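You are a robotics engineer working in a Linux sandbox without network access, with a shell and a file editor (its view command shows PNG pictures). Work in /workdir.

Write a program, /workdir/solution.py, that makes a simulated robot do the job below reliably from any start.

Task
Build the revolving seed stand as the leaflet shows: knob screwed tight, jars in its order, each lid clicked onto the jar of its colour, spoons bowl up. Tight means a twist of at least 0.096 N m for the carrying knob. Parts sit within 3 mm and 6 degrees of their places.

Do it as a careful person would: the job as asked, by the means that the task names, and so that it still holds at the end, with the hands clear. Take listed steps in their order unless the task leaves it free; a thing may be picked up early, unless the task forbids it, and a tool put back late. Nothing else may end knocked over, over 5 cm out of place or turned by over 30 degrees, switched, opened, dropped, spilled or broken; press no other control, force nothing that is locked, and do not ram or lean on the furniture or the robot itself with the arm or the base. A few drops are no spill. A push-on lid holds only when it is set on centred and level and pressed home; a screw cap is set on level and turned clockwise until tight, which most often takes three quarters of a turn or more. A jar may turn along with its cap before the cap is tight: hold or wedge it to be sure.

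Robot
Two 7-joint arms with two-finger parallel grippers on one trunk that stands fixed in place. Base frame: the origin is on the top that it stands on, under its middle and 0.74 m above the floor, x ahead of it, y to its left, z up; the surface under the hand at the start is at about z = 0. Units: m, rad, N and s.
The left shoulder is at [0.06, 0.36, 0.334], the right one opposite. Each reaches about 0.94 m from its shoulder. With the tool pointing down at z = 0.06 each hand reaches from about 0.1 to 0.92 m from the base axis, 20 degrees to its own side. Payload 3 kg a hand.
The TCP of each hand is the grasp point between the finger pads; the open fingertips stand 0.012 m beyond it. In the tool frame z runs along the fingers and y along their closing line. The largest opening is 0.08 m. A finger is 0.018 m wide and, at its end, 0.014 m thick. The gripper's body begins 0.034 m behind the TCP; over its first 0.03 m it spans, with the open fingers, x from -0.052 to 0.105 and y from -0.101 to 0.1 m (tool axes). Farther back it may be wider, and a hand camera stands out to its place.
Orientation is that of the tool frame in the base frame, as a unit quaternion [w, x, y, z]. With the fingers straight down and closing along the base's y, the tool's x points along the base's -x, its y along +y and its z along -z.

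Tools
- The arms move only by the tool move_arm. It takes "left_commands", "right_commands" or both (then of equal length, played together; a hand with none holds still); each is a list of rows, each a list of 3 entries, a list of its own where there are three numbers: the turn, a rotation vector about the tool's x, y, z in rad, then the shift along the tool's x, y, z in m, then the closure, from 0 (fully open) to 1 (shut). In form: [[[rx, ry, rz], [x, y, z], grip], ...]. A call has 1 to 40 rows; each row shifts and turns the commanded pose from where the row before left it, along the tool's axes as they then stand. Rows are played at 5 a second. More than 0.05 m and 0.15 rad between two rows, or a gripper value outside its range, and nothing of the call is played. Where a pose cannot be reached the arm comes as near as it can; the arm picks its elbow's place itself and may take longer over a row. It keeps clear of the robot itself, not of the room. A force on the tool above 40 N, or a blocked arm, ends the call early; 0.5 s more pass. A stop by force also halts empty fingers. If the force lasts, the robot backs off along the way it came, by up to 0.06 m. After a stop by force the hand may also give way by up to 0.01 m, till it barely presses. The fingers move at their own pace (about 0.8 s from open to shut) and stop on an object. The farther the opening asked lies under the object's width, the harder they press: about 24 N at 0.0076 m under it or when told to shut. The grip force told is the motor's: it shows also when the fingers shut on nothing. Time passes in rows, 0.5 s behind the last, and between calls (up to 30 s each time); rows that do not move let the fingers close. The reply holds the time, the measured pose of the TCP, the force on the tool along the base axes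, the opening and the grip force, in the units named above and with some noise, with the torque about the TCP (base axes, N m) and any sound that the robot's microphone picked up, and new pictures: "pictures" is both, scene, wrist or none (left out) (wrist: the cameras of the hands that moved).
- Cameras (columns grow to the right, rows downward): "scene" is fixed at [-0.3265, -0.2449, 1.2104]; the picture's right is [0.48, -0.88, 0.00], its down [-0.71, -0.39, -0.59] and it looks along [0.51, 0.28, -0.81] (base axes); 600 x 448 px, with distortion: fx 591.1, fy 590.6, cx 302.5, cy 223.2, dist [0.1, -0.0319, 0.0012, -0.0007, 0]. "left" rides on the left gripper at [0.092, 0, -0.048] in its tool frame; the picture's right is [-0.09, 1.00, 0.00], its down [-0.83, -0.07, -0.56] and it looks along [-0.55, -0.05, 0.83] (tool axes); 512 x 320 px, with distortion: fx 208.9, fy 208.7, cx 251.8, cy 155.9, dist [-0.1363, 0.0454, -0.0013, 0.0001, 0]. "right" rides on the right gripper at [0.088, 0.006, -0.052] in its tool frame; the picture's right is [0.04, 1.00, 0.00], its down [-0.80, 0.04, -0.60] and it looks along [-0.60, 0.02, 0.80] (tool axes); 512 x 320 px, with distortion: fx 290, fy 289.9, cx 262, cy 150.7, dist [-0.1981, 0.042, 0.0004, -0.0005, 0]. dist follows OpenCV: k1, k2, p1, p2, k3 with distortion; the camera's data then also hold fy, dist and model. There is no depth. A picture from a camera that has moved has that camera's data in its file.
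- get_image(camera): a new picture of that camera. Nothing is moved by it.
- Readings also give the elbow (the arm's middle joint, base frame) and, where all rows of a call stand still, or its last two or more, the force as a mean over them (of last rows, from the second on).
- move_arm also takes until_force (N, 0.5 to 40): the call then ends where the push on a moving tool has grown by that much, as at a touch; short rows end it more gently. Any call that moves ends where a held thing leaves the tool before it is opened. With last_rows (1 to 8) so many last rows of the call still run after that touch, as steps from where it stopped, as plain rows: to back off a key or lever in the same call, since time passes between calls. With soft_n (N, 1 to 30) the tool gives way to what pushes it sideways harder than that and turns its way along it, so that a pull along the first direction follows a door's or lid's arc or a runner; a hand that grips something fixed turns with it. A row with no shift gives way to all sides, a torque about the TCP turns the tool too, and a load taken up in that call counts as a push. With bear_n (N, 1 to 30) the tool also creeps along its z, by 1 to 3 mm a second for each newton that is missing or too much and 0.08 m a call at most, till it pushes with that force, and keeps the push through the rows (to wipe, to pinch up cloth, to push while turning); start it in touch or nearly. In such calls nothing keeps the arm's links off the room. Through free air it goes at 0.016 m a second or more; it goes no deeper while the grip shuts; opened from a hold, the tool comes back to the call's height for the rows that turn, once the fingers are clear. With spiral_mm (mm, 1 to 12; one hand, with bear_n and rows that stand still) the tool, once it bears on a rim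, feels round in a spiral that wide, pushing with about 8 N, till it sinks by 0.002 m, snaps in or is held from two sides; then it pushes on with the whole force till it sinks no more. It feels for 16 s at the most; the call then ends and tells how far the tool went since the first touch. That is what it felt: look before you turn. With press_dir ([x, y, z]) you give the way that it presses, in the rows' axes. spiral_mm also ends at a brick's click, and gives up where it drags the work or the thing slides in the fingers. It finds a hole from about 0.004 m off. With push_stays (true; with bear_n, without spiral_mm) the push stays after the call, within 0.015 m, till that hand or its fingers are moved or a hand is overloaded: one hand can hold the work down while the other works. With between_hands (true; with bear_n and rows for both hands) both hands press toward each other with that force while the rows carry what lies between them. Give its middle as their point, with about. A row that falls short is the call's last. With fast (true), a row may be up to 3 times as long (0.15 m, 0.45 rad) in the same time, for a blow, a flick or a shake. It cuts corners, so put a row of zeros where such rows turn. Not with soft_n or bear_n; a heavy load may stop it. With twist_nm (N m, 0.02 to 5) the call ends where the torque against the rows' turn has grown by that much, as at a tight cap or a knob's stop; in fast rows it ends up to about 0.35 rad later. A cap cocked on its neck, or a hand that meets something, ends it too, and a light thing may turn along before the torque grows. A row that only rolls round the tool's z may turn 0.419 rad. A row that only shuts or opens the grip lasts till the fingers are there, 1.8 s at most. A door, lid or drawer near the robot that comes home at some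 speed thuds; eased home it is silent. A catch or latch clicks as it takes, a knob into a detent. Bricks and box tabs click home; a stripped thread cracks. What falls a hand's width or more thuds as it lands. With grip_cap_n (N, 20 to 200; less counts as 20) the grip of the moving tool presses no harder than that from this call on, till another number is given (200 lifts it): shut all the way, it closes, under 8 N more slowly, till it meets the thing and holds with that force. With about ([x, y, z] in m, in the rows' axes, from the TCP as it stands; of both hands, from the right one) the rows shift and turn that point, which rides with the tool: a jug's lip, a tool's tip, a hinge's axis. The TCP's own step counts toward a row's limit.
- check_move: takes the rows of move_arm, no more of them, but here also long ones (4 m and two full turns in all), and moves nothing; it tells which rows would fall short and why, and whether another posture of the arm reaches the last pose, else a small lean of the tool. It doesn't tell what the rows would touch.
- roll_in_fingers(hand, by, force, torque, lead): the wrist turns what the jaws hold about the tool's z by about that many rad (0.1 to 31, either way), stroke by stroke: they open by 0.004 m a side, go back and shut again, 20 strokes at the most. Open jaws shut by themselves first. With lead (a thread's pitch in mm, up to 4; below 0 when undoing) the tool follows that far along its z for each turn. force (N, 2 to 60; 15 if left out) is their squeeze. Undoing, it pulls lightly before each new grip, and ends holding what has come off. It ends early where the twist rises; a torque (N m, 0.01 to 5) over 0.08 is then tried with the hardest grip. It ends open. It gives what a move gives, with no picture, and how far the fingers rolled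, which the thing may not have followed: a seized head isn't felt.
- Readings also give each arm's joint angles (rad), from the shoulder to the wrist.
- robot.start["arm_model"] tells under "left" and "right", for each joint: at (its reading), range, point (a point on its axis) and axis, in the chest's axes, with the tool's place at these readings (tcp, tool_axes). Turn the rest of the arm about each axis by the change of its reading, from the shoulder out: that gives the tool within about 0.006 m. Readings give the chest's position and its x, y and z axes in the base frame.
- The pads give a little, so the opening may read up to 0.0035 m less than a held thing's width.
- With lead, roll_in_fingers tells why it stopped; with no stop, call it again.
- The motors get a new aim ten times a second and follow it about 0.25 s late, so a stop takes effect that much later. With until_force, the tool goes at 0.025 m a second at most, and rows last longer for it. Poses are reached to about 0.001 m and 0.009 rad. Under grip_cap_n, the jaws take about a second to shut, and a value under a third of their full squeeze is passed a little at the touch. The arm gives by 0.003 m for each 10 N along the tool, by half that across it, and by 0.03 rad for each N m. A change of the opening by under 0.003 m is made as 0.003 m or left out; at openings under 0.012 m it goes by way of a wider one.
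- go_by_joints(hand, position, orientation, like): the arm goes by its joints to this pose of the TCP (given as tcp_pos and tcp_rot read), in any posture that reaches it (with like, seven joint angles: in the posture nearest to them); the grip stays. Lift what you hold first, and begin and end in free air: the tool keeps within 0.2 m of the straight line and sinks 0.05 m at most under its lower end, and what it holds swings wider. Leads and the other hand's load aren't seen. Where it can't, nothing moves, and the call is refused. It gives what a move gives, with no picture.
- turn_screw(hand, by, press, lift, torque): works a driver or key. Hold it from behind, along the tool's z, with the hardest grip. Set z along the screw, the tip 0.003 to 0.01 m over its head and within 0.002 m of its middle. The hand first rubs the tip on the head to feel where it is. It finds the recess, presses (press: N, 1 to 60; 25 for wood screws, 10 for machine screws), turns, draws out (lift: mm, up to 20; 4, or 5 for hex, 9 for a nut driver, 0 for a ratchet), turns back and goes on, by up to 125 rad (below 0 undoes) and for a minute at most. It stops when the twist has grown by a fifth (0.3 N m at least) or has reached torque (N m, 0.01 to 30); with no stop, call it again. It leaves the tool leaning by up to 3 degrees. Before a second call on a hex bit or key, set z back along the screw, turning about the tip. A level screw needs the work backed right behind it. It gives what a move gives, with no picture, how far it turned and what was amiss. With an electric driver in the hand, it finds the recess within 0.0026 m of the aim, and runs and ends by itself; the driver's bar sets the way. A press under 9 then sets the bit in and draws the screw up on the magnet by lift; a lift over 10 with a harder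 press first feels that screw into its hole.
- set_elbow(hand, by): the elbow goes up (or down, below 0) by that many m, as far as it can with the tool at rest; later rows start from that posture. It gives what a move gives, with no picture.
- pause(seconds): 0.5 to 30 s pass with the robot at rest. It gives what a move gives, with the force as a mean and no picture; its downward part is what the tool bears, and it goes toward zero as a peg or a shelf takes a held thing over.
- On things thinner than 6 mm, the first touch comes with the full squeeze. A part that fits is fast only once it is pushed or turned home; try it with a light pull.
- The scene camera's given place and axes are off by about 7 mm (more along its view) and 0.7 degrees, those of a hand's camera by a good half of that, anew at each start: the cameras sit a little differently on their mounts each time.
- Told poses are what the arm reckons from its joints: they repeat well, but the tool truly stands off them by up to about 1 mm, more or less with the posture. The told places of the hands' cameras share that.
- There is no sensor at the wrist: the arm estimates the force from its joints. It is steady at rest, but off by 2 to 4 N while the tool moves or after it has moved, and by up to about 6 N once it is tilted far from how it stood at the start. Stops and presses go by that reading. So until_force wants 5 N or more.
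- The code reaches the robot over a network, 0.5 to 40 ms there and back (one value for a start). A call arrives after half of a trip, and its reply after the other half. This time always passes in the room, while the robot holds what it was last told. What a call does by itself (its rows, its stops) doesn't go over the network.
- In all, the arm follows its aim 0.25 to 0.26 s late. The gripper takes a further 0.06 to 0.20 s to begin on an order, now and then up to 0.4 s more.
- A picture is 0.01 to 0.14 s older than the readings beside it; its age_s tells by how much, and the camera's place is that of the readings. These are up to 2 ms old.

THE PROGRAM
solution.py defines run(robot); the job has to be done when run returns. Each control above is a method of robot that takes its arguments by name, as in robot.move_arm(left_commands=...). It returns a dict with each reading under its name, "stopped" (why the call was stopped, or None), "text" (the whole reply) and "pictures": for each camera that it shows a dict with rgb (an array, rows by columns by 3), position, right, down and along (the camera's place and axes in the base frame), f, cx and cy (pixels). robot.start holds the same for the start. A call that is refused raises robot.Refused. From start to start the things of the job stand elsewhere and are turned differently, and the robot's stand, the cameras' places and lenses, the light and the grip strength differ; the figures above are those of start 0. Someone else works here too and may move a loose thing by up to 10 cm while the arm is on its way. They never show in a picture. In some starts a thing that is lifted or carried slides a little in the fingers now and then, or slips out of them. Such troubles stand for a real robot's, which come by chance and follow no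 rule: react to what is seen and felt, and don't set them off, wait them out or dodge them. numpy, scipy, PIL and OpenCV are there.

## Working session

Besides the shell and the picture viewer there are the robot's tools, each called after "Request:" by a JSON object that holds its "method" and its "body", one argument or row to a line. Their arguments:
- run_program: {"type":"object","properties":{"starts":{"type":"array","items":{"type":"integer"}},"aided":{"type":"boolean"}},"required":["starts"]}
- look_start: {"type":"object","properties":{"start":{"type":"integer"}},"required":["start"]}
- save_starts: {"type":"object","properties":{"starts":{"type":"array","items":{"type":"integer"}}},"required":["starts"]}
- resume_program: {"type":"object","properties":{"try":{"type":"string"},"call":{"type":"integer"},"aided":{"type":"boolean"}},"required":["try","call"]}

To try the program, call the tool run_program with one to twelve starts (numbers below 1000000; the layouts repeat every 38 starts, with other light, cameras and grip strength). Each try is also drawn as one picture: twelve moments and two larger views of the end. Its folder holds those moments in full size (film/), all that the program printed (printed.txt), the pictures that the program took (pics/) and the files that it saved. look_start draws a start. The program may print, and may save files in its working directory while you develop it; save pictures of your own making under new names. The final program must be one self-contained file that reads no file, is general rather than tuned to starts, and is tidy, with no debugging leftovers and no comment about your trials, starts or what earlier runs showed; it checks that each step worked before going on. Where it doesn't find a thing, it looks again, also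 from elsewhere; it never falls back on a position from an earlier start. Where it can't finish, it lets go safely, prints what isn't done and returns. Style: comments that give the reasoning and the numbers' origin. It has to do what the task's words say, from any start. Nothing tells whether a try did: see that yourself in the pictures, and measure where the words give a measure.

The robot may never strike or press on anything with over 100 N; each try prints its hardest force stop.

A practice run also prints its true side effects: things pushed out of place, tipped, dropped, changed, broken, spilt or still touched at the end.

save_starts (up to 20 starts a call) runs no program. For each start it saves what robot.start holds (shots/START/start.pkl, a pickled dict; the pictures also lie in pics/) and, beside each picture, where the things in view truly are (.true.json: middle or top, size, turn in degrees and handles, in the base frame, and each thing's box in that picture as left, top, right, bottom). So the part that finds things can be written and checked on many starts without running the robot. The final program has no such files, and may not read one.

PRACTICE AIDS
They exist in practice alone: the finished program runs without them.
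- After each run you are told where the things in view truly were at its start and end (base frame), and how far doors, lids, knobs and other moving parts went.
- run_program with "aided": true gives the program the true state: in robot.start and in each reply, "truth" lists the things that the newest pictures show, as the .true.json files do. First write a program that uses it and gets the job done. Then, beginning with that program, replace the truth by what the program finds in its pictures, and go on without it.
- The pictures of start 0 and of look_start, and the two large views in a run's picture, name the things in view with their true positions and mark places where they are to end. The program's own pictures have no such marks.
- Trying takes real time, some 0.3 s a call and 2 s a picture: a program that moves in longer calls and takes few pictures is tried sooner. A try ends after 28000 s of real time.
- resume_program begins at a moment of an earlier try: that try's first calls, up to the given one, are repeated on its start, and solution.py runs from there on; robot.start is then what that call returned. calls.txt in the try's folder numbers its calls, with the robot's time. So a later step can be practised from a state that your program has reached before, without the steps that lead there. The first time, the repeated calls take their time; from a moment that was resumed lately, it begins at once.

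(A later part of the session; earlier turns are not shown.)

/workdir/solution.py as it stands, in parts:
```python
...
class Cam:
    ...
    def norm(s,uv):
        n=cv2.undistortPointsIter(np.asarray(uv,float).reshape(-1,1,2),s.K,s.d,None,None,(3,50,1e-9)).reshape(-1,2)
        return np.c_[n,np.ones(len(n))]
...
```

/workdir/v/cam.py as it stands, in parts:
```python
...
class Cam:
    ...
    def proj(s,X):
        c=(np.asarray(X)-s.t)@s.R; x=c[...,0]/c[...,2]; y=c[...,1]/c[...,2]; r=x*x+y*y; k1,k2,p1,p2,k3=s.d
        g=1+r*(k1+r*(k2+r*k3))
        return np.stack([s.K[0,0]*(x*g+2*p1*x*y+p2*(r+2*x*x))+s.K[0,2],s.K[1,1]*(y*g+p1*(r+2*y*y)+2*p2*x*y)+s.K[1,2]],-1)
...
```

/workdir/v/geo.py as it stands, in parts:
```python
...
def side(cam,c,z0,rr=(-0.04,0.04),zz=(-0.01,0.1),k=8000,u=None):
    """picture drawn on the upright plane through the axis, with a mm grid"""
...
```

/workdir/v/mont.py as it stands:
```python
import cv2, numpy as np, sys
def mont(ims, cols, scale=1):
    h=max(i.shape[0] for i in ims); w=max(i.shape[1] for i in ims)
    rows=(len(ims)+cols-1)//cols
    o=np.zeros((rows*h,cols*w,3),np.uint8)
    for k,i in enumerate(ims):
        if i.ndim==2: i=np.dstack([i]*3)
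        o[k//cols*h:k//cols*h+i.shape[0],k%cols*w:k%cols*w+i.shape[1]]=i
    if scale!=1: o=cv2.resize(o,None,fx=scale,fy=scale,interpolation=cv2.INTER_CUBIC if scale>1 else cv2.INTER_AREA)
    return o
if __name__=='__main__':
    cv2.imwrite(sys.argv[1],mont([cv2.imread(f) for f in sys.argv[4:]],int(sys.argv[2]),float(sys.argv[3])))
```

View /workdir/v/a.png

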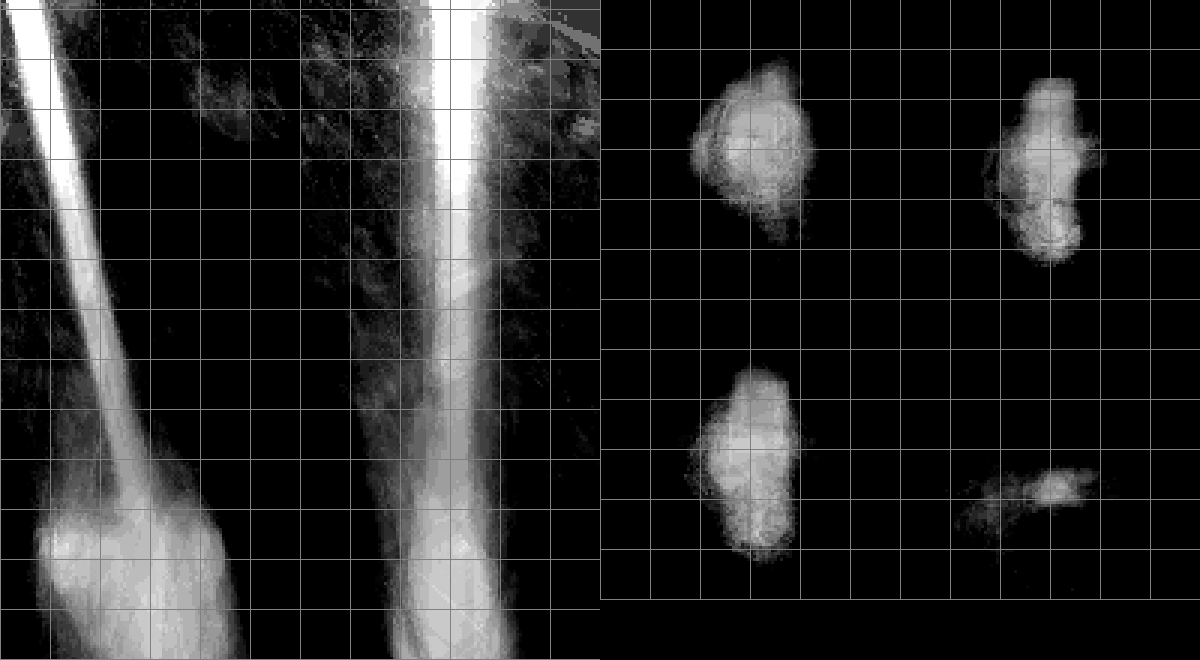

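```bash
cd /workdir; python3 - <<F
import pickle,numpy as np
st=pickle.load(open('shots/3/start.pkl','rb')); m=st['arm_model']
for h in m: print(h,m[h])
print({k:v for k,v in st['pictures']['left'].items() if k!='rgb'})
for h in ('left','right'):
  Q=np.array([pickle.load(open(f'shots/{s}/start.pkl','rb'))[h+'_joint angles'] for s in range(38)]); print(Q.min(0),Q.max(0))
F
```

```text
left {'at': [-0.43738, -0.50213, -0.01292, 2.45882, -0.00716, 1.18351, -0.44663], 'range': [[-2.86234, 2.86234], [-1.72788, 1.72788], [-2.86234, 2.86234], [0.10472, 3.03687], [-2.86234, 2.86234], [-0.57596, 3.12414], [-3.64774, 2.07694]], 'point': [[0.06, 0.36, 0.0], [0.06, 0.36, 0.0], [-0.0778, 0.2956, 0.277], [-0.0127, 0.3272, 0.3167], [0.336, 0.4946, 0.2486], [0.336, 0.4946, 0.2486], [0.4155, 0.5326, 0.1418]], 'axis': [[0.0, 0.0, -1.0], [-0.4235, 0.9059, 0.0], [0.436, 0.2038, -0.8766], [-0.4337, 0.901, -0.0062], [-0.8358, -0.3997, 0.3764], [-0.4313, 0.9022, 0.0004], [-0.0011, -0.001, 1.0]], 'slides': [False, False, False, False, False, False, False], 'tcp': [0.4156, 0.5327, 0.0418], 'tool_axes': [[-1.0, 0.0006, -0.0011], [0.0006, 1.0, 0.001], [0.0011, 0.001, -1.0]]}
right {'at': [0.65659, 0.42464, 0.0672, 1.55561, -0.02967, 1.16204, 0.7292], 'range': [[-2.86234, 2.86234], [-1.72788, 1.72788], [-2.86234, 2.86234], [0.10472, 3.03687], [-2.86234, 2.86234], [-0.57596, 3.12414], [-3.64774, 2.07694]], 'point': [[0.06, -0.36, 0.0], [0.06, -0.36, 0.0], [0.1631, -0.2805, 0.288], [0.2192, -0.2304, 0.2541], [0.5079, 0.0246, 0.1772], [0.5079, 0.0246, 0.1772], [0.5735, 0.0833, 0.0702]], 'axis': [[0.0, 0.0, 1.0], [-0.6104, 0.7921, 0.0], [0.3264, 0.2515, 0.9112], [-0.6575, 0.753, 0.0277], [0.684, 0.6119, -0.3973], [-0.6666, 0.7454, 0.0004], [-0.0002, 0.0004, -1.0]], 'slides': [False, False, False, False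, False, False, False], 'tcp': [0.5734, 0.0833, -0.0298], 'tool_axes': [[-1.0, -0.0005, 0.0002], [-0.0005, 1.0, 0.0004], [-0.0002, 0.0004, -1.0]]}
{'position': array([0.3255, 0.5328, 0.4209]), 'right': array([ 0.0151,  0.9993, -0.0345]), 'down': array([0.8518, 0.0052, 0.524 ]), 'along': array([ 0.5238, -0.0373, -0.851 ]), 'f': 296.8, 'cx': 247.3, 'cy': 166.9, 'fy': 296.3, 'dist': array([-0.1996,  0.0414,  0.0005,  0.0011,  0.    ]), 'model': 'radial', 'age_s': 0.041}
[-0.438 -0.503 -0.04   1.721 -0.038  0.867 -0.447] [0.656 0.283 0.368 2.546 0.131 1.183 0.73 ]
[-0.419 -0.827 -0.117  1.417 -0.093  0.866 -0.407] [0.656 0.496 0.396 2.772 0.101 1.265 0.73 ]
```

```bash
cd /workdir && cat > v/fi.py <<'F'
import sys; sys.path.insert(0,'/workdir/v')
from cam import *; from mont import mont
CAL=np.load('/workdir/v/cal15.npy'); out=[]
L=pickle.load(open('/workdir/runs/021_start15/log.pkl','rb')); L=[p for p in L if p['tag']!='true']
L2=pickle.load(open('/workdir/runs/016_start15/log.pkl','rb')); L2=[p for p in L2 if p['tag']!='true']
P=[L[12],L2[5]]
for s,h in((0,'left'),):
    st=pickle.load(open(f'/workdir/shots/{s}/start.pkl','rb')); p=st['pictures'][h]; p['tcp']=(np.array(st[h+'_tcp_pos']),np.diag([-1.,1,-1])); p['w']=.08; P.append(p)
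for p,cal in zip(P,(CAL,CAL,CAL*0)):
    c=Cam(p,cal); Y,Z=np.meshgrid(np.arange(-.11,.11,.0002),np.arange(-.045,.02,.0002)); X=np.dstack([Y*0+.009,Y,Z])@p['tcp'][1].T+p['tcp'][0]
    uv=c.proj(X).astype(np.float32); im=cv2.remap(c.rgb[...,::-1].copy(),uv[...,0],uv[...,1],cv2.INTER_CUBIC); im[25::50]=im[25::50]//4*3; im[:,::50]=im[:,::50]//4*3; im[225]=(0,0,255); im[:,550]=(0,0,255); out.append(im); print(p['w'])
cv2.imwrite('/workdir/v/a.png',np.vstack(out))
F
python3 v/fi.py
```

```text
0.0159
0.05
0.08
```

View /workdir/v/a.png

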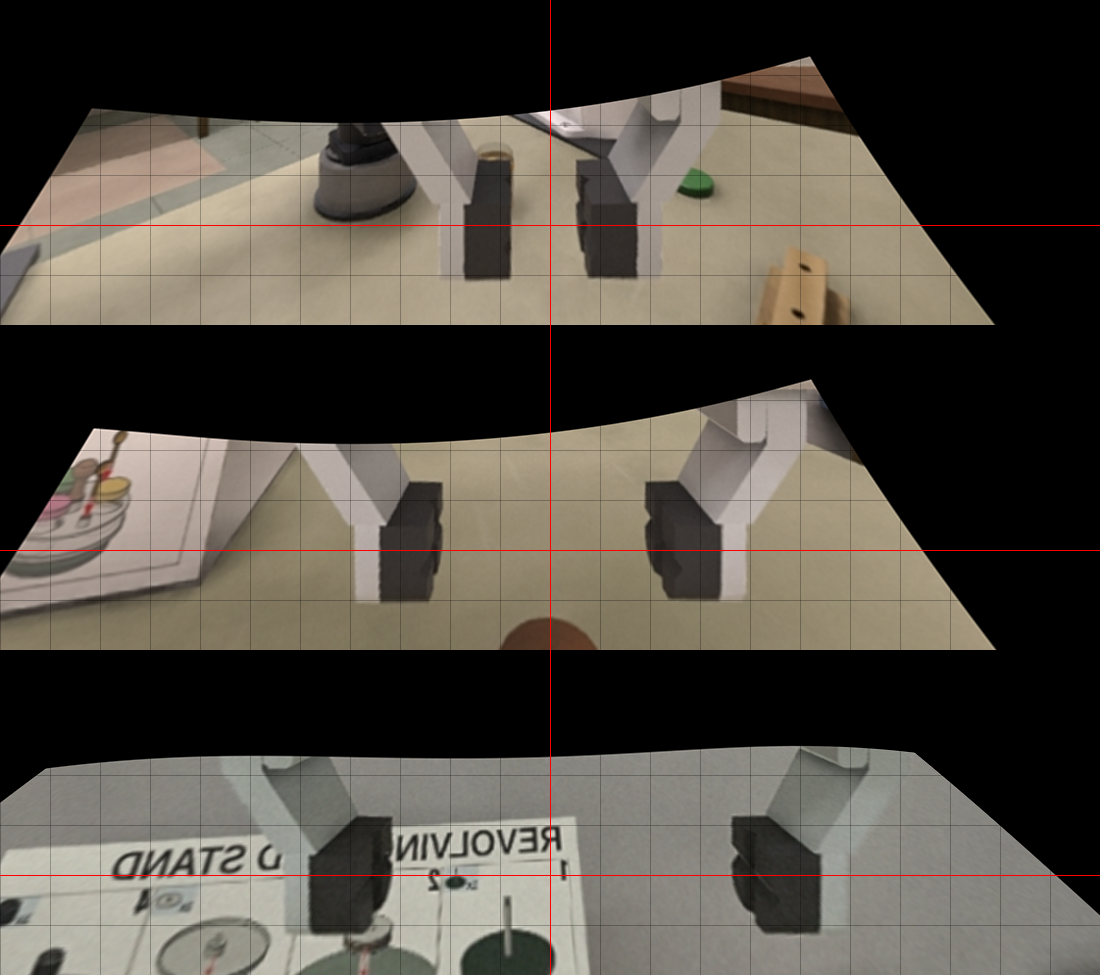

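```bash
cd /workdir
cat > dev/p1_base.py <<'F'
"""Build the revolving seed stand with two arms and their hand cameras.

Lengths are in mm and angles in rad; they are converted to metres only where the robot is
called. A hand pose is (x, y, z, yaw, lean): with yaw and lean 0 the fingers point down and the
camera is on the robot's side, and a positive lean swings the camera up, about the closing line.
"""
import itertools
from dataclasses import dataclass, field, replace

import cv2
import numpy as np
from scipy.optimize import least_squares
from scipy.spatial.transform import Rotation

UP = np.array([0.0, 0.0, 1.0])


class Setback(Exception):
    """A step did not work out; the caller looks again and retries."""


def heading(angle):
    """Level unit vector(s) at these angles from the base's x."""
    return np.stack([np.cos(angle), np.sin(angle), np.zeros_like(angle, float)], -1)


def wrap(angle, period=2 * np.pi):
    return (angle + period / 2) % period - period / 2


def unit(vectors):
    return vectors / (np.linalg.norm(vectors, axis=-1, keepdims=True) + 1e-12)


def apart(a, b):
    """Distance between two places, seen from above."""
    return float(np.hypot(a[0] - b[0], a[1] - b[1]))


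def turn(rotation_vector):
    return Rotation.from_rotvec(rotation_vector).as_matrix()


def turn_between(axes_from, axes_to):
    """Rotation vector, in the first axes, that leads to the second."""
    return Rotation.from_matrix(axes_from.T @ axes_to).as_rotvec()


def tool_axes(poses):
    return Rotation.from_euler("ZY", np.asarray(poses)[..., 3:] + [0, np.pi]).as_matrix()


def at_height(pose, z):
    return np.r_[pose[:2], z, pose[3:]]


def raised(pose, by):
    return at_height(pose, pose[2] + by)

F
cat > dev/p3_arm.py <<'F'

# ---------------------------------------------------------------------------------------------
# The arms
# ---------------------------------------------------------------------------------------------

def hand_balls(opening):
    """The hand as balls (x, y, z, radius) in the tool frame, from the gripper's data sheet."""
    half = opening / 2
    # Fingers: 18 wide, 14 thick at the pads and flaring out to 27 above them.
    balls = [(x, side * (half + y), z, 0) for side in (-1, 1) for x in (-9, 0, 9)
             for y, z in ((0, 12), (14, 12), (14, -4), (21, -13), (27, -22))]
    # Palm, from 34 behind the TCP; the box on its -x side; the camera on its +x side.
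    balls += [(x, y, -42, 8) for x in (-13, 0, 13) for y in np.linspace(-96, 96, 15)]
    balls += [(0, y, -68, 26) for y in np.linspace(-80, 80, 7)]
    balls += [(x, y, -50, 5) for x in (-35, -49) for y in (-13, 0, 13)]
    balls += [(x, y, z, 14) for x, z in ((84, -64), (102, -58)) for y in (-14, 14)]
    # The column up to the wrist.
    balls += [(0, 0, z, 52) for z in (-105, -150, -200, -240)] + [(70, 0, -95, 25)]
    return np.array(balls, float)


class Kinematics:
    """The arm's joints from robot.start["arm_model"], to rank poses before check_move is asked."""

    FREE = [0, 1, 3, 4, 5, 6]  # joint 3 stays at 0, the elbow-up posture that the arm prefers

    def __init__(self, model, chest):
        self.rest = np.array(model["at"])
        self.low, self.high = np.array(model["range"]).T
        self.points = (np.array(model["point"]) + chest) * 1000
        self.axes = unit(np.array(model["axis"]))
        self.tcp = (np.array(model["tcp"]) + chest) * 1000
        self.tool = np.array(model["tool_axes"]).T
        self.shoulder = self.points[0]

    def bearing(self, places):
        reach = np.asarray(places)[..., :2] - self.shoulder[:2]
        return np.arctan2(reach[..., 1], reach[..., 0])

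    def forward(self, joints):
        rotation, shift, points, axes = np.eye(3)[None], np.zeros((len(joints), 3)), [], []
        for point, axis, change in zip(self.points, self.axes, (joints - self.rest).T):
            points.append(rotation @ point + shift)
            rotation = rotation @ turn(np.outer(change, axis))
            axes.append(rotation @ axis)
            shift = points[-1] - rotation @ point
        return (rotation @ self.tcp + shift, rotation @ self.tool,
                np.stack(points, 1), np.stack(axes, 1))

    def solve(self, poses):
        """Joint angles, their least distance to a limit (-1: out of reach) and the joints' places."""
        poses = np.atleast_2d(poses)
        goal, bearing = tool_axes(poses), self.bearing(poses)
        # Newton steps from a half-bent arm that already faces the goal and has its wrist rolled.
        joints = np.tile([0.0, 0.1, 0.0, 2.2, 0.0, 0.9, 0.0], (len(poses), 1))
        joints[:, 0] = bearing * self.axes[0, 2]
        joints[:, 6] = (bearing - poses[:, 3]) * self.axes[0, 2]
        for _ in range(12):
            tcp, tool, points, axes = self.forward(joints)
            twist = Rotation.from_matrix(goal @ tool.transpose(0, 2, 1)).as_rotvec()
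            error = np.c_[(poses[:, :3] - tcp) / 300, twist]
            rows = np.dstack([np.cross(axes, tcp[:, None] - points) / 300, axes])[:, self.FREE]
            step = np.linalg.solve(rows @ rows.transpose(0, 2, 1) + 0.002 * np.eye(6),
                                   rows @ error[..., None])[..., 0]
            joints[:, self.FREE] += step / np.maximum(1, 2 * abs(step).max(1, keepdims=True))
        slack = np.minimum(joints - self.low, self.high - joints).min(1)
        return joints, np.where(np.linalg.norm(error, axis=1) < 0.003, slack, -1), points


class Arm:
    """One arm. It keeps the commanded pose, since the rows of move_arm are steps from that."""

    def __init__(self, robot, side, room):
        self.robot, self.side, self.room = robot, side, room
        self.kin = Kinematics(robot.start["arm_model"][side], robot.start["chest position"])
        self.outward = np.sign(self.kin.shoulder[1])
        self.mount = np.zeros(6)  # correction of the camera's told place and axes
        self.table = -5.0  # the table's height as this arm reckons it, until it is felt
        self.load = None  # the Thing in the fingers
        self.read(robot.start)
        self.opening = self.width
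        self.take_measured_pose()

    def read(self, reply):
        self.text = reply["text"]
        self.tcp = np.array(reply[self.side + "_tcp_pos"]) * 1000
        self.axes = Rotation.from_quat(np.roll(reply[self.side + "_tcp_rot"], -1)).as_matrix()
        self.joints = np.array(reply[self.side + "_joint angles"])
        self.width = reply[self.side + "_gripper_width"] * 1000
        self.push = reply[self.side + "_contact_force"][2]
        self.twist = reply[self.side + "_ft_torque"][2]

    def take_measured_pose(self):
        self.aim, self.aim_axes = self.tcp, self.axes

    @property
    def pose(self):
        """The commanded pose; its yaw is unwound by the wrist's roll, which spans over a half turn."""
        rough = self.kin.bearing(self.aim) - self.joints[6] * self.kin.axes[0, 2]
        closing, along = self.aim_axes[:, 1], self.aim_axes[:, 2]
        yaw = rough + wrap(np.arctan2(-closing[0], closing[1]) - rough)
        return np.r_[self.aim, yaw, np.arctan2(-along @ heading(yaw), -along[2])]

    def polar(self, pose):
        """(radius, bearing, z, yaw against the bearing, lean) about the shoulder."""
        bearing = self.kin.bearing(pose)
        return np.array([apart(pose, self.kin.shoulder), bearing, pose[2], pose[3] - bearing, pose[4]])

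    def from_polar(self, radius, bearing, z, yaw, lean):
        return np.r_[(self.kin.shoulder + radius * heading(bearing))[:2], z, yaw + bearing, lean]

    # -- moves --------------------------------------------------------------------------------

    def rows(self, poses):
        place, axes, rows = self.aim, self.aim_axes, []
        closure = float(np.clip(1 - self.opening / 80, 0, 1))
        for pose, next_axes in zip(poses, tool_axes(poses)):
            rows.append([turn_between(axes, next_axes).tolist(),
                         ((pose[:3] - place) @ axes / 1000).tolist(), closure])
            place, axes = pose[:3], next_axes
        return {self.side + "_commands": rows}

    def play(self, poses, **options):
        """Move through poses, one a row. True if a touch or twist that was asked for ended it."""
        for part in np.array_split(np.array(poses), -(-len(poses) // 40)):
            start = self.aim
            reply = self.robot.move_arm(**self.rows(part), **options)
            self.read(reply)
            self.aim, self.aim_axes = part[-1, :3], tool_axes(part[-1])
            why = reply["stopped"] or ("out of reach" if "out of reach" in self.text else "")
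            if "as was asked" in why and "until_force" in options:
                # After a touch the commanded pose lies on the rows' line, level with the tool.
                line = unit(self.aim - start)
                self.aim = start + line * ((self.tcp - start) @ line)
                return True
            if why or "bear_n" in options:
                self.take_measured_pose()
            if why and "asked" not in why:
                raise Setback(f"the {self.side} arm stopped: {why}")
            if why:
                return True
        return False

    def line(self, goal, step=15.0, **options):
        """Straight move, at most `step` mm and 0.14 rad a row (a row may turn 0.15)."""
        start = self.pose
        count = max(np.linalg.norm(goal[:3] - start[:3]) / step, np.hypot(*(goal - start)[3:]) / 0.13)
        return self.play(np.linspace(start, goal, int(count) + 2)[1:], **options)

    def rest(self, rows=1, **options):
        return self.play([self.pose] * rows, **options)

    def grip(self, opening, **options):
        self.opening = opening
        self.rest(**options)

    def sweep(self, corners, step):
        """Poses along corners given in polar form: arcs about the shoulder keep the elbow's bend."""
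        poses = []
        for a, b in zip(corners, corners[1:]):
            radius, bearing, z, yaw, lean = b - a
            length = np.linalg.norm([radius, bearing * max(a[0], b[0]), z * (2 if z < 0 else 1)])
            count = max(length, np.hypot(yaw + bearing, lean) * max(step / 0.13, 110)) / step
            poses += [self.from_polar(*p) for p in np.linspace(a, b, int(np.ceil(count)) + 1)[1:]]
        return np.array(poses or [self.from_polar(*corners[-1])])

    def clearance(self, poses, opening, skip=(), load=()):
        """For each pose: the slack of the joints, and the gap from hand, wrist and load to the room."""
        poses = np.atleast_2d(poses)
        _, slack, joints = self.kin.solve(poses)
        hand = hand_balls(opening)
        centres = [poses[:, None, :3] + hand[:, :3] @ tool_axes(poses).transpose(0, 2, 1)]
        # The wrist and the lower forearm, about 130 mm thick with their housings.
        centres += [(joints[:, 4] + share * (joints[:, 3] - joints[:, 4]))[:, None]
                    for share in (0, 0.2, 0.4)]
        centres += [poses[:, None, :3] + np.reshape(load, (-1, 3))]
        radii = np.r_[hand[:, 3], [70] * 3, np.zeros(len(load))]
        return slack, (self.room.gap(np.concatenate(centres, 1), skip) - radii).min(1)

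    def load_points(self):
        """The underside of what is carried, from the TCP, as a disc that covers any turn of it."""
        if self.load is None:
            return ()
        radius, depth = self.load_size
        return np.concatenate([share * radius * heading(np.arange(20) * np.pi / 10) - depth * UP
                               for share in (0.3, 0.65, 1)])

    def route(self, goal, then=()):
        """The lowest clear way to a pose from which the poses `then` are in reach too, or None."""
        start, end = self.polar(self.pose), self.polar(goal)
        skip, load, asked = [self.load], self.load_points(), 0
        lowest = max(start[2], end[2])
        for z in [lowest] + [z for z in (110, 140, 175, 215, 260, 320, 380) if z > lowest + 10]:
            a, b = at_height(start, z), at_height(end, z)
            # Either straight on, or with all turning done in the roomy middle of the arm's reach.
            middle = np.r_[450, np.clip((a[1] + b[1]) / 2, -0.7, 0.7), z]
            ends = self.clearance([self.from_polar(*a), self.from_polar(*b)], self.opening, skip, load)
            for via in ([], [np.r_[middle, a[3], a[4] / 2], np.r_[middle, b[3], b[4] / 2]]):
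                slack, gap = self.clearance(self.sweep([a, *via, b], 15), self.opening, skip, load)
                if slack.min() < 0 or gap.min() < np.clip(ends[1].min() - 2, 2, 15):
                    continue
                corners = [start, a, *via, b, end]
                poses = self.sweep(corners, 45)
                poses = [*poses[::-(len(poses) // 30 + 1)][::-1], *then]
                if "fall short" not in self.robot.check_move(**self.rows(poses))["text"]:
                    return corners
                asked += 1
                if asked == 3:
                    return None
        return None

    def travel(self, goal):
        corners = self.route(goal)
        if corners is None:
            raise Setback(f"the {self.side} arm finds no clear way")
        self.play(self.sweep(corners, 45 if self.load is None else 30))

    def park(self):
        """High and swung out to its own side, where it leaves the table to the other arm."""
        self.travel(self.from_polar(420, 1.15 * self.outward, 360, 0, 0.6))

F
cat > dev/t_survey.py <<'F'
import pickle,time
def LOG(*a):
    with open('log.txt','a') as f: print(*a,file=f)
class Room0:
    def gap(s,c,skip): return np.full(c.shape[:-1],500.)
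def run(robot):
    np.set_printoptions(precision=2,suppress=True,linewidth=200)
    arms=[Arm(robot,h,Room0()) for h in('left','right')]; L=[]
    def pic(a,cam=None):
        r=robot.get_image(camera=cam or a.side); p=dict(r['pictures'][cam or a.side]); p.update(hand=cam or a.side,tcp=a.tcp,axes=a.axes,w=a.width,truth=r.get('truth')); L.append(p)
    try:
        for a in arms: a.line(at_height(a.pose,380))
        for a in arms: a.park()
        pic(a,'scene')
        for a in arms:
            for r,b,z,l in((420,1.15,360,.6),(420,.5,360,.7),(420,-.1,360,.7),(420,-.65,360,.7),(420,-1.15,360,.6),(360,-.85,330,0),(360,-.35,330,0),(360,.15,330,0)):
                t=time.process_time(); g=a.from_polar(r,b*a.outward,z,0,l); a.travel(g); pic(a); LOG(a.side,g,a.tcp,a.joints,a.kin.solve(g)[0][0],time.process_time()-t)
            a.park()
    finally: pickle.dump(L,open('log.pkl','wb'))
F
cat dev/p1_base.py dev/p3_arm.py dev/t_survey.py > solution.py
cat > v/t.py <<'F'
import sys,pickle,time; sys.path.insert(0,'/workdir')
from solution import *
np.set_printoptions(precision=2,suppress=True,linewidth=220)
class R: start=pickle.load(open('/workdir/shots/3/start.pkl','rb'))
for h in('left','right'):
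    a=Arm(R,h,Room0()); print(a.pose,a.joints,a.kin.solve(a.pose)[:2])
a=Arm(R,'left',Room0())
for lean in(0,.72,-.68):
  print('lean',lean)
  for r in(160,200,250,300,350,400,500,600,700,760):
    P=np.array([a.from_polar(r,0,60,y,lean) for y in np.arange(-4,2.6,.25)]); t=time.time(); s=a.kin.solve(P)[1]; print(r,''.join('.' if v<=-1 else '-' if v<0 else str(min(9,int(v*10))) for v in s),round(time.time()-t,3))
F
python3 v/t.py
```

```text
[415.2 532.8 375.7   0.   -0. ] [-0.44 -0.5  -0.01  2.46 -0.01  1.18 -0.45] (array([[-0.45, -0.5 ,  0.  ,  2.46,  0.  ,  1.18, -0.45]]), array([0.58]))
[573.4  83.5 304.2   0.    0. ] [ 0.66  0.42  0.07  1.55 -0.03  1.16  0.73] (array([[0.71, 0.42, 0.  , 1.55, 0.  , 1.16, 0.71]]), array([1.3]))
lean 0
160 --------------------------- 0.005
200 --------------------------- 0.004
250 --------------------------- 0.004
300 --00000000000000000000000-- 0.004
350 --11111111111111111111110-- 0.004
400 --13333333333333333333330-- 0.004
500 --13666666666666666666530-- 0.004
600 --13689999999999999998530-- 0.004
700 --13689999999999999998530-- 0.004
760 --13666666666666666666530-- 0.004
lean 0.72
160 ......-------0000000------- 0.004
200 ..-..-----0011111111100---- 0.004
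250 ..-...--00112233333221100-- 0.004
300 ..----011223344555443322110 0.004
350 ..----222334556666655433222 0.004
400 ..----334456678888876654433 0.004
500 ..---4666789999999999987666 0.004
600 ...--6999999987777789999999 0.004
700 ...2289998764.......4678999 0.004
760 ...3.788765...........56787 0.004
lean -0.68
160 -000000--------.......----- 0.004
200 1111111000-----.....------- 0.004
250 2233332211000-------------- 0.004
300 234444433221111------------ 0.004
350 233456554433222------------ 0.004
400 123456766544433------------ 0.004
500 123457899877666------------ 0.004
600 012457889999998000--------- 0.004
700 -......46788998222100-----. 0.004
760 .........46778864542210-... 0.004
```

Request:
{"method": "run_program", "body": {
  "starts": [0,3,4,7,13,22,32,37],
  "aided": true
}}

```text
start 0: the program ran to its end; ended at 45 s after 59 calls; force stops 0; side effects: none; picture: runs/022_start0/film.png
truly, at the start (base frame, m): iron stand foot middle [0.393, 0.181, 0.045], turned -107.0 degrees; thrust bearing middle [0.27, 0.127, 0.005], turned -165.0 degrees; turning dish middle [0.359, 0.54, 0.009], turned -106.0 degrees; spacer sleeve middle [0.209, -0.026, 0.007], turned 53.0 degrees; jar plate middle [0.367, 0.347, 0.01], turned 16.0 degrees; green seed jar middle [0.289, 0.239, 0.031], turned -92.0 degrees; yellow seed jar middle [0.363, -0.169, 0.031], turned -23.0 degrees; pink seed jar middle [0.472, 0.119, 0.031], turned 154.0 degrees; seed spoon middle [0.429, 0.025, 0.059], turned -47.0 degrees; seed spoon middle [0.463, -0.012, 0.059], turned -47.0 degrees; seed spoon middle [0.497, -0.049, 0.059], turned -47.0 degrees; carrying knob middle [0.503, 0.304, 0.014], turned -61.0 degrees; green jar lid middle [0.194, 0.07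, 0.006], turned 35.0 degrees; yellow jar lid middle [0.193, 0.157, 0.006], turned -147.0 degrees; pink jar lid middle [0.184, -0.126, 0.006], turned 170.0 degrees; steel canister lid middle [0.642, -0.391, 0.1], turned 166.0 degrees
truly, at the end (base frame, m): iron stand foot middle [0.393, 0.181, 0.045], turned -107.0 degrees; thrust bearing middle [0.27, 0.127, 0.005], turned -165.0 degrees; turning dish middle [0.359, 0.54, 0.009], turned -106.0 degrees; spacer sleeve middle [0.209, -0.026, 0.007], turned 53.0 degrees; jar plate middle [0.367, 0.347, 0.01], turned 16.0 degrees; green seed jar middle [0.289, 0.239, 0.031], turned -92.0 degrees; yellow seed jar middle [0.363, -0.169, 0.031], turned -23.0 degrees; pink seed jar middle [0.472, 0.119, 0.031], turned 154.0 degrees; seed spoon middle [0.429, 0.025, 0.059], turned -47.0 degrees; seed spoon middle [0.463, -0.012, 0.059], turned -47.0 degrees; seed spoon middle [0.497, -0.049, 0.059], turned -47.0 degrees; carrying knob middle [0.503, 0.304, 0.014], turned -61.0 degrees; green jar lid middle [0.194, 0.07, 0.006], turned 35.0 degrees; yellow jar lid middle [0.193, 0.157, 0.006], turned -147.0 degrees; pink jar lid middle [0.184, -0.126, 0.006], turned 170.0 degrees; flatbread tin middle [0.183, -1.004, 0.024], turned -97.0 degrees

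start 3: the program ran to its end; ended at 48 s after 59 calls; force stops 0; side effects: none; picture: runs/022_start3/film.png
truly, at the start (base frame, m): iron stand foot middle [0.346, 0.223, 0.045], turned -87.0 degrees; thrust bearing middle [0.193, 0.288, 0.004], turned -73.0 degrees; turning dish middle [0.157, 0.512, 0.008], turned -72.0 degrees; spacer sleeve middle [0.447, 0.253, 0.007], turned -106.0 degrees; jar plate middle [0.361, 0.41, 0.009], turned -106.0 degrees; green seed jar middle [0.207, 0.081, 0.03], turned -1.0 degrees; yellow seed jar middle [0.106, -0.043, 0.03], turned -13.0 degrees; pink seed jar middle [0.307, -0.01, 0.03], turned 6.0 degrees; seed spoon middle [0.501, 0.034, 0.058], turned -61.0 degrees; seed spoon middle [0.494, -0.019, 0.058], turned -88.0 degrees; seed spoon middle [0.486, -0.068, 0.058], turned -89.0 degrees; carrying knob middle [0.473, 0.137, 0.013], turned 175.0 degrees; green jar lid middle [0.067, 0.235, 0.005], turned -38.0 degrees; yellow jar lid middle [0.229, -0.056, 0.005], turned -34.0 degrees; leaflet middle [0.615, 0.244, 0.132], turned -81.0 degrees; spoon block middle [0.492, -0.018, 0.015], turned -100.0 degrees
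truly, at the end (base frame, m): iron stand foot middle [0.346, 0.223, 0.045], turned -87.0 degrees; thrust bearing middle [0.193, 0.288, 0.004], turned -73.0 degrees; turning dish middle [0.157, 0.512, 0.008], turned -72.0 degrees; spacer sleeve middle [0.447, 0.253, 0.007], turned -106.0 degrees; jar plate middle [0.361, 0.41, 0.009], turned -106.0 degrees; green seed jar middle [0.207, 0.081, 0.03], turned -1.0 degrees; yellow seed jar middle [0.106, -0.043, 0.03], turned -13.0 degrees; pink seed jar middle [0.307, -0.01, 0.03], turned 6.0 degrees; seed spoon middle [0.501, 0.034, 0.058], turned -61.0 degrees; seed spoon middle [0.494, -0.019, 0.058], turned -88.0 degrees; seed spoon middle [0.486, -0.068, 0.058], turned -89.0 degrees; carrying knob middle [0.473, 0.137, 0.013], turned 175.0 degrees; green jar lid middle [0.067, 0.235, 0.005], turned -38.0 degrees; yellow jar lid middle [0.229, -0.056, 0.005], turned -34.0 degrees

start 4: the program ran to its end; ended at 50 s after 59 calls; force stops 0; side effects: none; picture: runs/022_start4/film.png
truly, at the start (base frame, m): iron stand foot middle [0.272, 0.111, 0.04], turned -68.0 degrees; thrust bearing middle [0.118, 0.112, 0.0], turned -27.0 degrees; turning dish middle [0.234, 0.519, 0.004], turned -56.0 degrees; spacer sleeve middle [0.373, 0.414, 0.002], turned -4.0 degrees; jar plate middle [0.283, 0.325, 0.005], turned 111.0 degrees; green seed jar middle [0.061, -0.093, 0.026], turned 74.0 degrees; yellow seed jar middle [0.317, -0.073, 0.026], turned 38.0 degrees; seed spoon middle [0.432, -0.002, 0.054], turned -79.0 degrees; seed spoon middle [0.441, -0.051, 0.054], turned -79.0 degrees; seed spoon middle [0.438, -0.11, 0.054], turned -72.0 degrees; carrying knob middle [0.388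, 0.066, 0.009], turned 150.0 degrees; green jar lid middle [0.198, -0.076, 0.001], turned 38.0 degrees; yellow jar lid middle [0.273, -0.164, 0.001], turned 148.0 degrees; pink jar lid middle [0.327, -0.008, 0.001], turned 137.0 degrees; leaflet middle [0.586, 0.157, 0.127], turned -87.0 degrees; steel canister lid middle [0.658, -0.329, 0.095], turned 152.0 degrees
truly, at the end (base frame, m): iron stand foot middle [0.272, 0.111, 0.04], turned -68.0 degrees; thrust bearing middle [0.118, 0.112, 0.0], turned -27.0 degrees; turning dish middle [0.234, 0.519, 0.004], turned -56.0 degrees; spacer sleeve middle [0.373, 0.414, 0.002], turned -4.0 degrees; jar plate middle [0.283, 0.325, 0.005], turned 111.0 degrees; green seed jar middle [0.061, -0.093, 0.026], turned 74.0 degrees; yellow seed jar middle [0.317, -0.073, 0.026], turned 38.0 degrees; pink seed jar middle [0.414, -0.207, 0.026], turned 97.0 degrees; seed spoon middle [0.432, -0.002, 0.054], turned -79.0 degrees; seed spoon middle [0.441, -0.051, 0.054], turned -79.0 degrees; seed spoon middle [0.438, -0.11, 0.054], turned -72.0 degrees; carrying knob middle [0.388, 0.066, 0.009], turned 150.0 degrees; green jar lid middle [0.198, -0.076, 0.001], turned 38.0 degrees; yellow jar lid middle [0.273, -0.164, 0.001], turned 148.0 degrees; pink jar lid middle [0.327, -0.008, 0.001], turned 137.0 degrees

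start 7: the program ran to its end; ended at 46 s after 59 calls; force stops 0; side effects: none; picture: runs/022_start7/film.png
truly, at the start (base frame, m): iron stand foot middle [0.322, 0.034, 0.043], turned -99.0 degrees; thrust bearing middle [0.14, 0.03, 0.003], turned 45.0 degrees; turning dish middle [0.508, 0.264, 0.007], turned 89.0 degrees; spacer sleeve middle [0.174, 0.128, 0.005], turned 70.0 degrees; jar plate middle [0.247, 0.461, 0.008], turned 6.0 degrees; green seed jar middle [0.287, 0.134, 0.029], turned -166.0 degrees; yellow seed jar middle [0.055, -0.139, 0.029], turned 157.0 degrees; pink seed jar middle [0.323, -0.222, 0.029], turned -177.0 degrees; seed spoon middle [0.489, -0.08, 0.057], turned -107.0 degrees; seed spoon middle [0.474, -0.128, 0.057], turned -107.0 degrees; seed spoon middle [0.46, -0.176, 0.057], turned -107.0 degrees; carrying knob middle [0.468, 0.136, 0.012], turned -46.0 degrees; green jar lid middle [0.225, -0.128, 0.004], turned -120.0 degrees; yellow jar lid middle [0.225, -0.224, 0.004], turned -23.0 degrees; pink jar lid middle [0.49, 0.041, 0.004], turned 12.0 degrees; leaflet middle [0.678, 0.029, 0.131], turned -103.0 degrees
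truly, at the end (base frame, m): iron stand foot middle [0.322, 0.034, 0.043], turned -99.0 degrees; thrust bearing middle [0.14, 0.03, 0.003], turned 45.0 degrees; turning dish middle [0.508, 0.264, 0.007], turned 89.0 degrees; spacer sleeve middle [0.174, 0.128, 0.005], turned 70.0 degrees; jar plate middle [0.247, 0.461, 0.008], turned 6.0 degrees; green seed jar middle [0.287, 0.134, 0.029], turned -166.0 degrees; yellow seed jar middle [0.055, -0.139, 0.029], turned 157.0 degrees; pink seed jar middle [0.323, -0.222, 0.029], turned -177.0 degrees; seed spoon middle [0.489, -0.08, 0.057], turned -107.0 degrees; seed spoon middle [0.474, -0.128, 0.057], turned -107.0 degrees; seed spoon middle [0.46, -0.176, 0.057], turned -107.0 degrees; carrying knob middle [0.468, 0.136, 0.012], turned -46.0 degrees; green jar lid middle [0.225, -0.128, 0.004], turned -120.0 degrees; yellow jar lid middle [0.225, -0.224, 0.004], turned -23.0 degrees; pink jar lid middle [0.49, 0.041, 0.004], turned 12.0 degrees

start 13: the program crashed; ended at 6 s after 4 calls; force stops 0; side effects: none; picture: runs/022_start13/film.png
truly, at the start (base frame, m): iron stand foot middle [0.136, 0.071, 0.039], turned -134.0 degrees; thrust bearing middle [0.241, -0.086, -0.002], turned 12.0 degrees; turning dish middle [0.318, 0.302, 0.002], turned -81.0 degrees; spacer sleeve middle [0.326, -0.237, 0.001], turned -130.0 degrees; jar plate middle [0.349, 0.076, 0.003], turned -146.0 degrees; green seed jar middle [0.225, -0.396, 0.024], turned 106.0 degrees; yellow seed jar middle [0.425, -0.219, 0.024], turned 53.0 degrees; pink seed jar middle [0.472, -0.446, 0.024], turned 158.0 degrees; seed spoon middle [0.492, -0.212, 0.052], turned -71.0 degrees; seed spoon middle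 [0.508, -0.259, 0.052], turned -71.0 degrees; seed spoon middle [0.524, -0.306, 0.052], turned -71.0 degrees; carrying knob middle [0.408, -0.136, 0.007], turned -89.0 degrees; green jar lid middle [0.324, -0.162, -0.001], turned -155.0 degrees; yellow jar lid middle [0.1, -0.163, -0.001], turned -60.0 degrees; pink jar lid middle [0.376, -0.067, -0.001], turned -171.0 degrees; leaflet middle [0.617, -0.03, 0.126], turned -81.0 degrees
truly, at the end (base frame, m): iron stand foot middle [0.136, 0.071, 0.039], turned -134.0 degrees; thrust bearing middle [0.241, -0.086, -0.002], turned 12.0 degrees; turning dish middle [0.318, 0.302, 0.002], turned -81.0 degrees; spacer sleeve middle [0.326, -0.237, 0.001], turned -130.0 degrees; jar plate middle [0.349, 0.076, 0.003], turned -146.0 degrees; green seed jar middle [0.225, -0.396, 0.024], turned 106.0 degrees; yellow seed jar middle [0.425, -0.219, 0.024], turned 53.0 degrees; pink seed jar middle [0.472, -0.446, 0.024], turned 158.0 degrees; seed spoon middle [0.492, -0.212, 0.052], turned -71.0 degrees; seed spoon middle [0.508, -0.259, 0.052], turned -71.0 degrees; seed spoon middle [0.524, -0.306, 0.052], turned -71.0 degrees; carrying knob middle [0.408, -0.136, 0.007], turned -89.0 degrees; green jar lid middle [0.324, -0.162, -0.001], turned -155.0 degrees; yellow jar lid middle [0.1, -0.163, -0.001], turned -60.0 degrees; pink jar lid middle [0.376, -0.067, -0.001], turned -171.0 degrees
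Traceback (most recent call last):
  File "solution.py", line 293, in run
    for a in arms: a.park()
                   ~~~~~~^^
  File "solution.py", line 279, in park
    self.travel(self.from_polar(420, 1.15 * self.outward, 360, 0, 0.6))
    ~~~~~~~~~~~^^^^^^^^^^^^^^^^^^^^^^^^^^^^^^^^^^^^^^^^^^^^^^^^^^^^^^^^
  File "solution.py", line 275, in travel
    self.play(self.sweep(corners, 45 if self.load is None else 30))
    ~~~~~~~~~^^^^^^^^^^^^^^^^^^^^^^^^^^^^^^^^^^^^^^^^^^^^^^^^^^^^^^
  File "solution.py", line 198, in play
    raise Setback(f"the {self.side} arm stopped: {why}")
<run_path>.Setback: the left arm stopped: stopped in row 11 (left hand): the arm was blocked (hand on something outside); the commanded pose is now the measured one

start 22: the program ran to its end; ended at 47 s after 59 calls; force stops 0; side effects: none; picture: runs/022_start22/film.png
truly, at the start (base frame, m): iron stand foot middle [0.121, 0.2, 0.038], turned -85.0 degrees; thrust bearing middle [0.299, -0.22, -0.003], turned 112.0 degrees; turning dish middle [0.308, 0.22, 0.001], turned -177.0 degrees; spacer sleeve middle [0.103, 0.001, 0.0], turned 118.0 degrees; jar plate middle [0.411, 0.446, 0.002], turned -5.0 degrees; green seed jar middle [0.249, -0.029, 0.023], turned -1.0 degrees; yellow seed jar middle [0.241, 0.111, 0.023], turned 156.0 degrees; pink seed jar middle [0.111, -0.084, 0.023], turned -79.0 degrees; seed spoon middle [0.452, -0.053, 0.051], turned -74.0 degrees; seed spoon middle [0.466, -0.101, 0.051], turned -74.0 degrees; seed spoon middle [0.48, -0.149, 0.051], turned -56.0 degrees; carrying knob middle [0.466, 0.051, 0.006], turned -127.0 degrees; green jar lid middle [0.316, -0.336, -0.002], turned 55.0 degrees; yellow jar lid middle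 [0.328, 0.029, -0.002], turned -46.0 degrees; pink jar lid middle [0.454, 0.324, -0.002], turned 68.0 degrees; spoon block middle [0.464, -0.1, 0.008], turned -74.0 degrees
truly, at the end (base frame, m): iron stand foot middle [0.121, 0.2, 0.038], turned -85.0 degrees; thrust bearing middle [0.299, -0.22, -0.003], turned 112.0 degrees; turning dish middle [0.308, 0.22, 0.001], turned -177.0 degrees; spacer sleeve middle [0.103, 0.001, 0.0], turned 118.0 degrees; jar plate middle [0.411, 0.446, 0.002], turned -5.0 degrees; green seed jar middle [0.249, -0.029, 0.023], turned -1.0 degrees; yellow seed jar middle [0.241, 0.111, 0.023], turned 156.0 degrees; pink seed jar middle [0.111, -0.084, 0.023], turned -79.0 degrees; seed spoon middle [0.452, -0.053, 0.051], turned -74.0 degrees; seed spoon middle [0.466, -0.101, 0.051], turned -74.0 degrees; seed spoon middle [0.48, -0.149, 0.051], turned -56.0 degrees; carrying knob middle [0.466, 0.051, 0.006], turned -127.0 degrees; green jar lid middle [0.316, -0.336, -0.002], turned 55.0 degrees; yellow jar lid middle [0.328, 0.029, -0.002], turned -46.0 degrees; pink jar lid middle [0.454, 0.324, -0.002], turned 68.0 degrees

start 32: the program crashed; ended at 9 s after 6 calls; force stops 0; side effects: none; picture: runs/022_start32/film.png
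truly, at the start (base frame, m): iron stand foot middle [0.365, 0.084, 0.039], turned -107.0 degrees; thrust bearing middle [0.067, -0.09, -0.002], turned -172.0 degrees; turning dish middle [0.295, 0.423, 0.002], turned -106.0 degrees; spacer sleeve middle [0.215, 0.149, 0.001], turned 178.0 degrees; jar plate middle [0.475, 0.209, 0.003], turned 147.0 degrees; green seed jar middle [0.469, 0.044, 0.024], turned -25.0 degrees; yellow seed jar middle [0.259, -0.286, 0.024], turned 143.0 degrees; pink seed jar middle [0.282, 0.185, 0.024], turned 27.0 degrees; seed spoon middle [0.266, -0.038, 0.052], turned -117.0 degrees; seed spoon middle [0.241, -0.083, 0.052], turned -145.0 degrees; seed spoon middle [0.222, -0.128, 0.052], turned -117.0 degrees; carrying knob middle [0.112, 0.086, 0.007], turned 84.0 degrees; green jar lid middle [0.335, -0.167, -0.001], turned -134.0 degrees; yellow jar lid middle [-0.047, -0.082, -0.001], turned -127.0 degrees; pink jar lid middle [0.18, 0.191, -0.001], turned 28.0 degrees; leaflet middle [0.576, -0.066, 0.126], turned -121.0 degrees
truly, at the end (base frame, m): iron stand foot middle [0.365, 0.084, 0.039], turned -107.0 degrees; thrust bearing middle [0.067, -0.09, -0.002], turned -172.0 degrees; turning dish middle [0.295, 0.423, 0.002], turned -106.0 degrees; spacer sleeve middle [0.215, 0.149, 0.001], turned 178.0 degrees; jar plate middle [0.475, 0.209, 0.003], turned 147.0 degrees; green seed jar middle [0.469, 0.044, 0.024], turned -25.0 degrees; yellow seed jar middle [0.259, -0.286, 0.024], turned 143.0 degrees; pink seed jar middle [0.282, 0.185, 0.024], turned 27.0 degrees; seed spoon middle [0.266, -0.038, 0.052], turned -117.0 degrees; seed spoon middle [0.241, -0.083, 0.052], turned -145.0 degrees; seed spoon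 middle [0.222, -0.128, 0.052], turned -117.0 degrees; carrying knob middle [0.112, 0.086, 0.007], turned 84.0 degrees; green jar lid middle [0.335, -0.167, -0.001], turned -134.0 degrees; yellow jar lid middle [-0.047, -0.082, -0.001], turned -127.0 degrees; pink jar lid middle [0.18, 0.191, -0.001], turned 28.0 degrees; steel canister lid middle [0.339, -0.519, 0.093], turned 162.0 degrees
Traceback (most recent call last):
  File "solution.py", line 293, in run
    for a in arms: a.park()
                   ~~~~~~^^
  File "solution.py", line 279, in park
    self.travel(self.from_polar(420, 1.15 * self.outward, 360, 0, 0.6))
    ~~~~~~~~~~~^^^^^^^^^^^^^^^^^^^^^^^^^^^^^^^^^^^^^^^^^^^^^^^^^^^^^^^^
  File "solution.py", line 275, in travel
    self.play(self.sweep(corners, 45 if self.load is None else 30))
    ~~~~~~~~~^^^^^^^^^^^^^^^^^^^^^^^^^^^^^^^^^^^^^^^^^^^^^^^^^^^^^^
  File "solution.py", line 198, in play
    raise Setback(f"the {self.side} arm stopped: {why}")
<run_path>.Setback: the right arm stopped: stopped in row 6 (right hand): the arm was blocked (hand on something outside); the commanded pose is now the measured one

start 37: the program ran to its end; ended at 48 s after 59 calls; force stops 0; side effects: none; picture: runs/022_start37/film.png
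truly, at the start (base frame, m): iron stand foot middle [0.486, 0.129, 0.04], turned -102.0 degrees; thrust bearing middle [0.509, 0.246, -0.001], turned -95.0 degrees; turning dish middle [0.239, 0.536, 0.003], turned -112.0 degrees; spacer sleeve middle [0.303, 0.243, 0.002], turned -71.0 degrees; jar plate middle [0.429, 0.372, 0.004], turned 63.0 degrees; green seed jar middle [0.325, 0.178, 0.025], turned -103.0 degrees; yellow seed jar middle [0.127, 0.015, 0.025], turned -92.0 degrees; pink seed jar middle [0.377, -0.017, 0.025], turned 31.0 degrees; seed spoon middle [0.467, -0.05, 0.053], turned -103.0 degrees; seed spoon middle [0.455, -0.099, 0.053], turned -96.0 degrees; seed spoon middle [0.444, -0.148, 0.053], turned -103.0 degrees; carrying knob middle [0.565, 0.478, 0.008], turned 49.0 degrees; green jar lid middle [0.381, -0.209, 0.0], turned 56.0 degrees; yellow jar lid middle [0.206, 0.086, 0.0], turned -53.0 degrees; pink jar lid middle [0.275, 0.354, 0.0], turned -8.0 degrees; leaflet middle [0.675, 0.134, 0.127], turned -99.0 degrees
truly, at the end (base frame, m): iron stand foot middle [0.486, 0.129, 0.04], turned -102.0 degrees; thrust bearing middle [0.509, 0.246, -0.001], turned -95.0 degrees; turning dish middle [0.239, 0.536, 0.003], turned -112.0 degrees; spacer sleeve middle [0.303, 0.243, 0.002], turned -71.0 degrees; jar plate middle [0.429, 0.372, 0.004], turned 63.0 degrees; green seed jar middle [0.325, 0.178, 0.025], turned -103.0 degrees; yellow seed jar middle [0.127, 0.015, 0.025], turned -92.0 degrees; pink seed jar middle [0.377, -0.017, 0.025], turned 31.0 degrees; seed spoon middle [0.467, -0.05, 0.053], turned -103.0 degrees; seed spoon middle [0.455, -0.099, 0.053], turned -96.0 degrees; seed spoon middle [0.444, -0.148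, 0.053], turned -103.0 degrees; carrying knob middle [0.565, 0.478, 0.008], turned 49.0 degrees; green jar lid middle [0.381, -0.209, 0.0], turned 56.0 degrees; yellow jar lid middle [0.206, 0.086, 0.0], turned -53.0 degrees; pink jar lid middle [0.275, 0.354, 0.0], turned -8.0 degrees; flatbread tin middle [0.188, -0.993, 0.018], turned -98.0 degrees
```

```bash
cd /workdir; cat runs/022_start0/log.txt | head -9; python3 - <<F
import pickle,cv2,sys
sys.path.insert(0,'v')
from mont import mont
L=pickle.load(open('runs/022_start32/log.pkl','rb'))
cv2.imwrite('v/a.png',mont([p['rgb'][::-1,::-1,::-1] for p in L[1:]],4,.8))
F
```

```text
left [231.56 743.36 360.     1.15   0.6 ] [231.3 743.2 359.9] [-0.53 -0.02 -0.61  1.98 -0.01  1.77  0.01] [-1.15 -0.01  0.    1.98 -0.    1.78 -0.  ] 0.02221395900000006
left [428.58 561.36 360.     0.5    0.7 ] [427.7 562.8 359.5] [-0.21  0.05 -0.29  1.91  0.01  1.87 -0.01] [-0.5   0.05  0.    1.91 -0.    1.88 -0.  ] 0.02484005899999997
left [477.9  318.07 360.    -0.1    0.7 ] [476.7 318.7 359.9] [0.09 0.05 0.01 1.91 0.   1.88 0.  ] [ 0.1   0.05  0.    1.91 -0.    1.88 -0.  ] 0.02382654900000003
left [394.36 105.82 360.    -0.65   0.7 ] [393.3 107.  359.7] [ 0.37  0.05  0.29  1.91 -0.01  1.88  0.01] [ 0.65  0.05  0.    1.91 -0.    1.88 -0.  ] 0.022713718999999966
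left [231.56 -23.36 360.    -1.15   0.6 ] [230.6 -22.  359.9] [ 0.61 -0.02  0.54  1.98  0.    1.78 -0.01] [ 1.15 -0.01  0.    1.98 -0.    1.78 -0.  ] 0.022783968999999904
left [297.59  89.54 330.    -0.85   0.  ] [297.5  90.6 329.9] [ 0.52 -0.62  0.31  2.64  0.19  1.1  -0.17] [ 0.85 -0.59  0.    2.64 -0.    1.09 -0.  ] 0.026970674999999944
left [398.17 236.56 330.    -0.35   0.  ] [398.3 237.9 329.7] [ 0.22 -0.59  0.12  2.64  0.07  1.09 -0.06] [ 0.35 -0.59  0.    2.64 -0.    1.09 -0.  ] 0.03092635399999999
left [415.96 413.8  330.     0.15   0.  ] [416.2 415.6 329.7] [-0.08 -0.59 -0.07  2.64 -0.04  1.09  0.03] [-0.15 -0.59  0.    2.64 -0.    1.09 -0.  ] 0.022939328999999953
right [ 231.56 -743.36  360.     -1.15    0.6 ] [ 231.7 -743.4  359.5] [-0.47 -0.02 -0.68  1.98 -0.01  1.78  0.01] [-1.15 -0.01  0.    1.98  0.    1.78  0.  ] 0.021692329000000066Traceback (most recent call last):
  File "<stdin>", line 5, in <module>
  File "/workdir/v/mont.py", line 3, in mont
    h=max(i.shape[0] for i in ims); w=max(i.shape[1] for i in ims)
ValueError: max() iterable argument is empty
```

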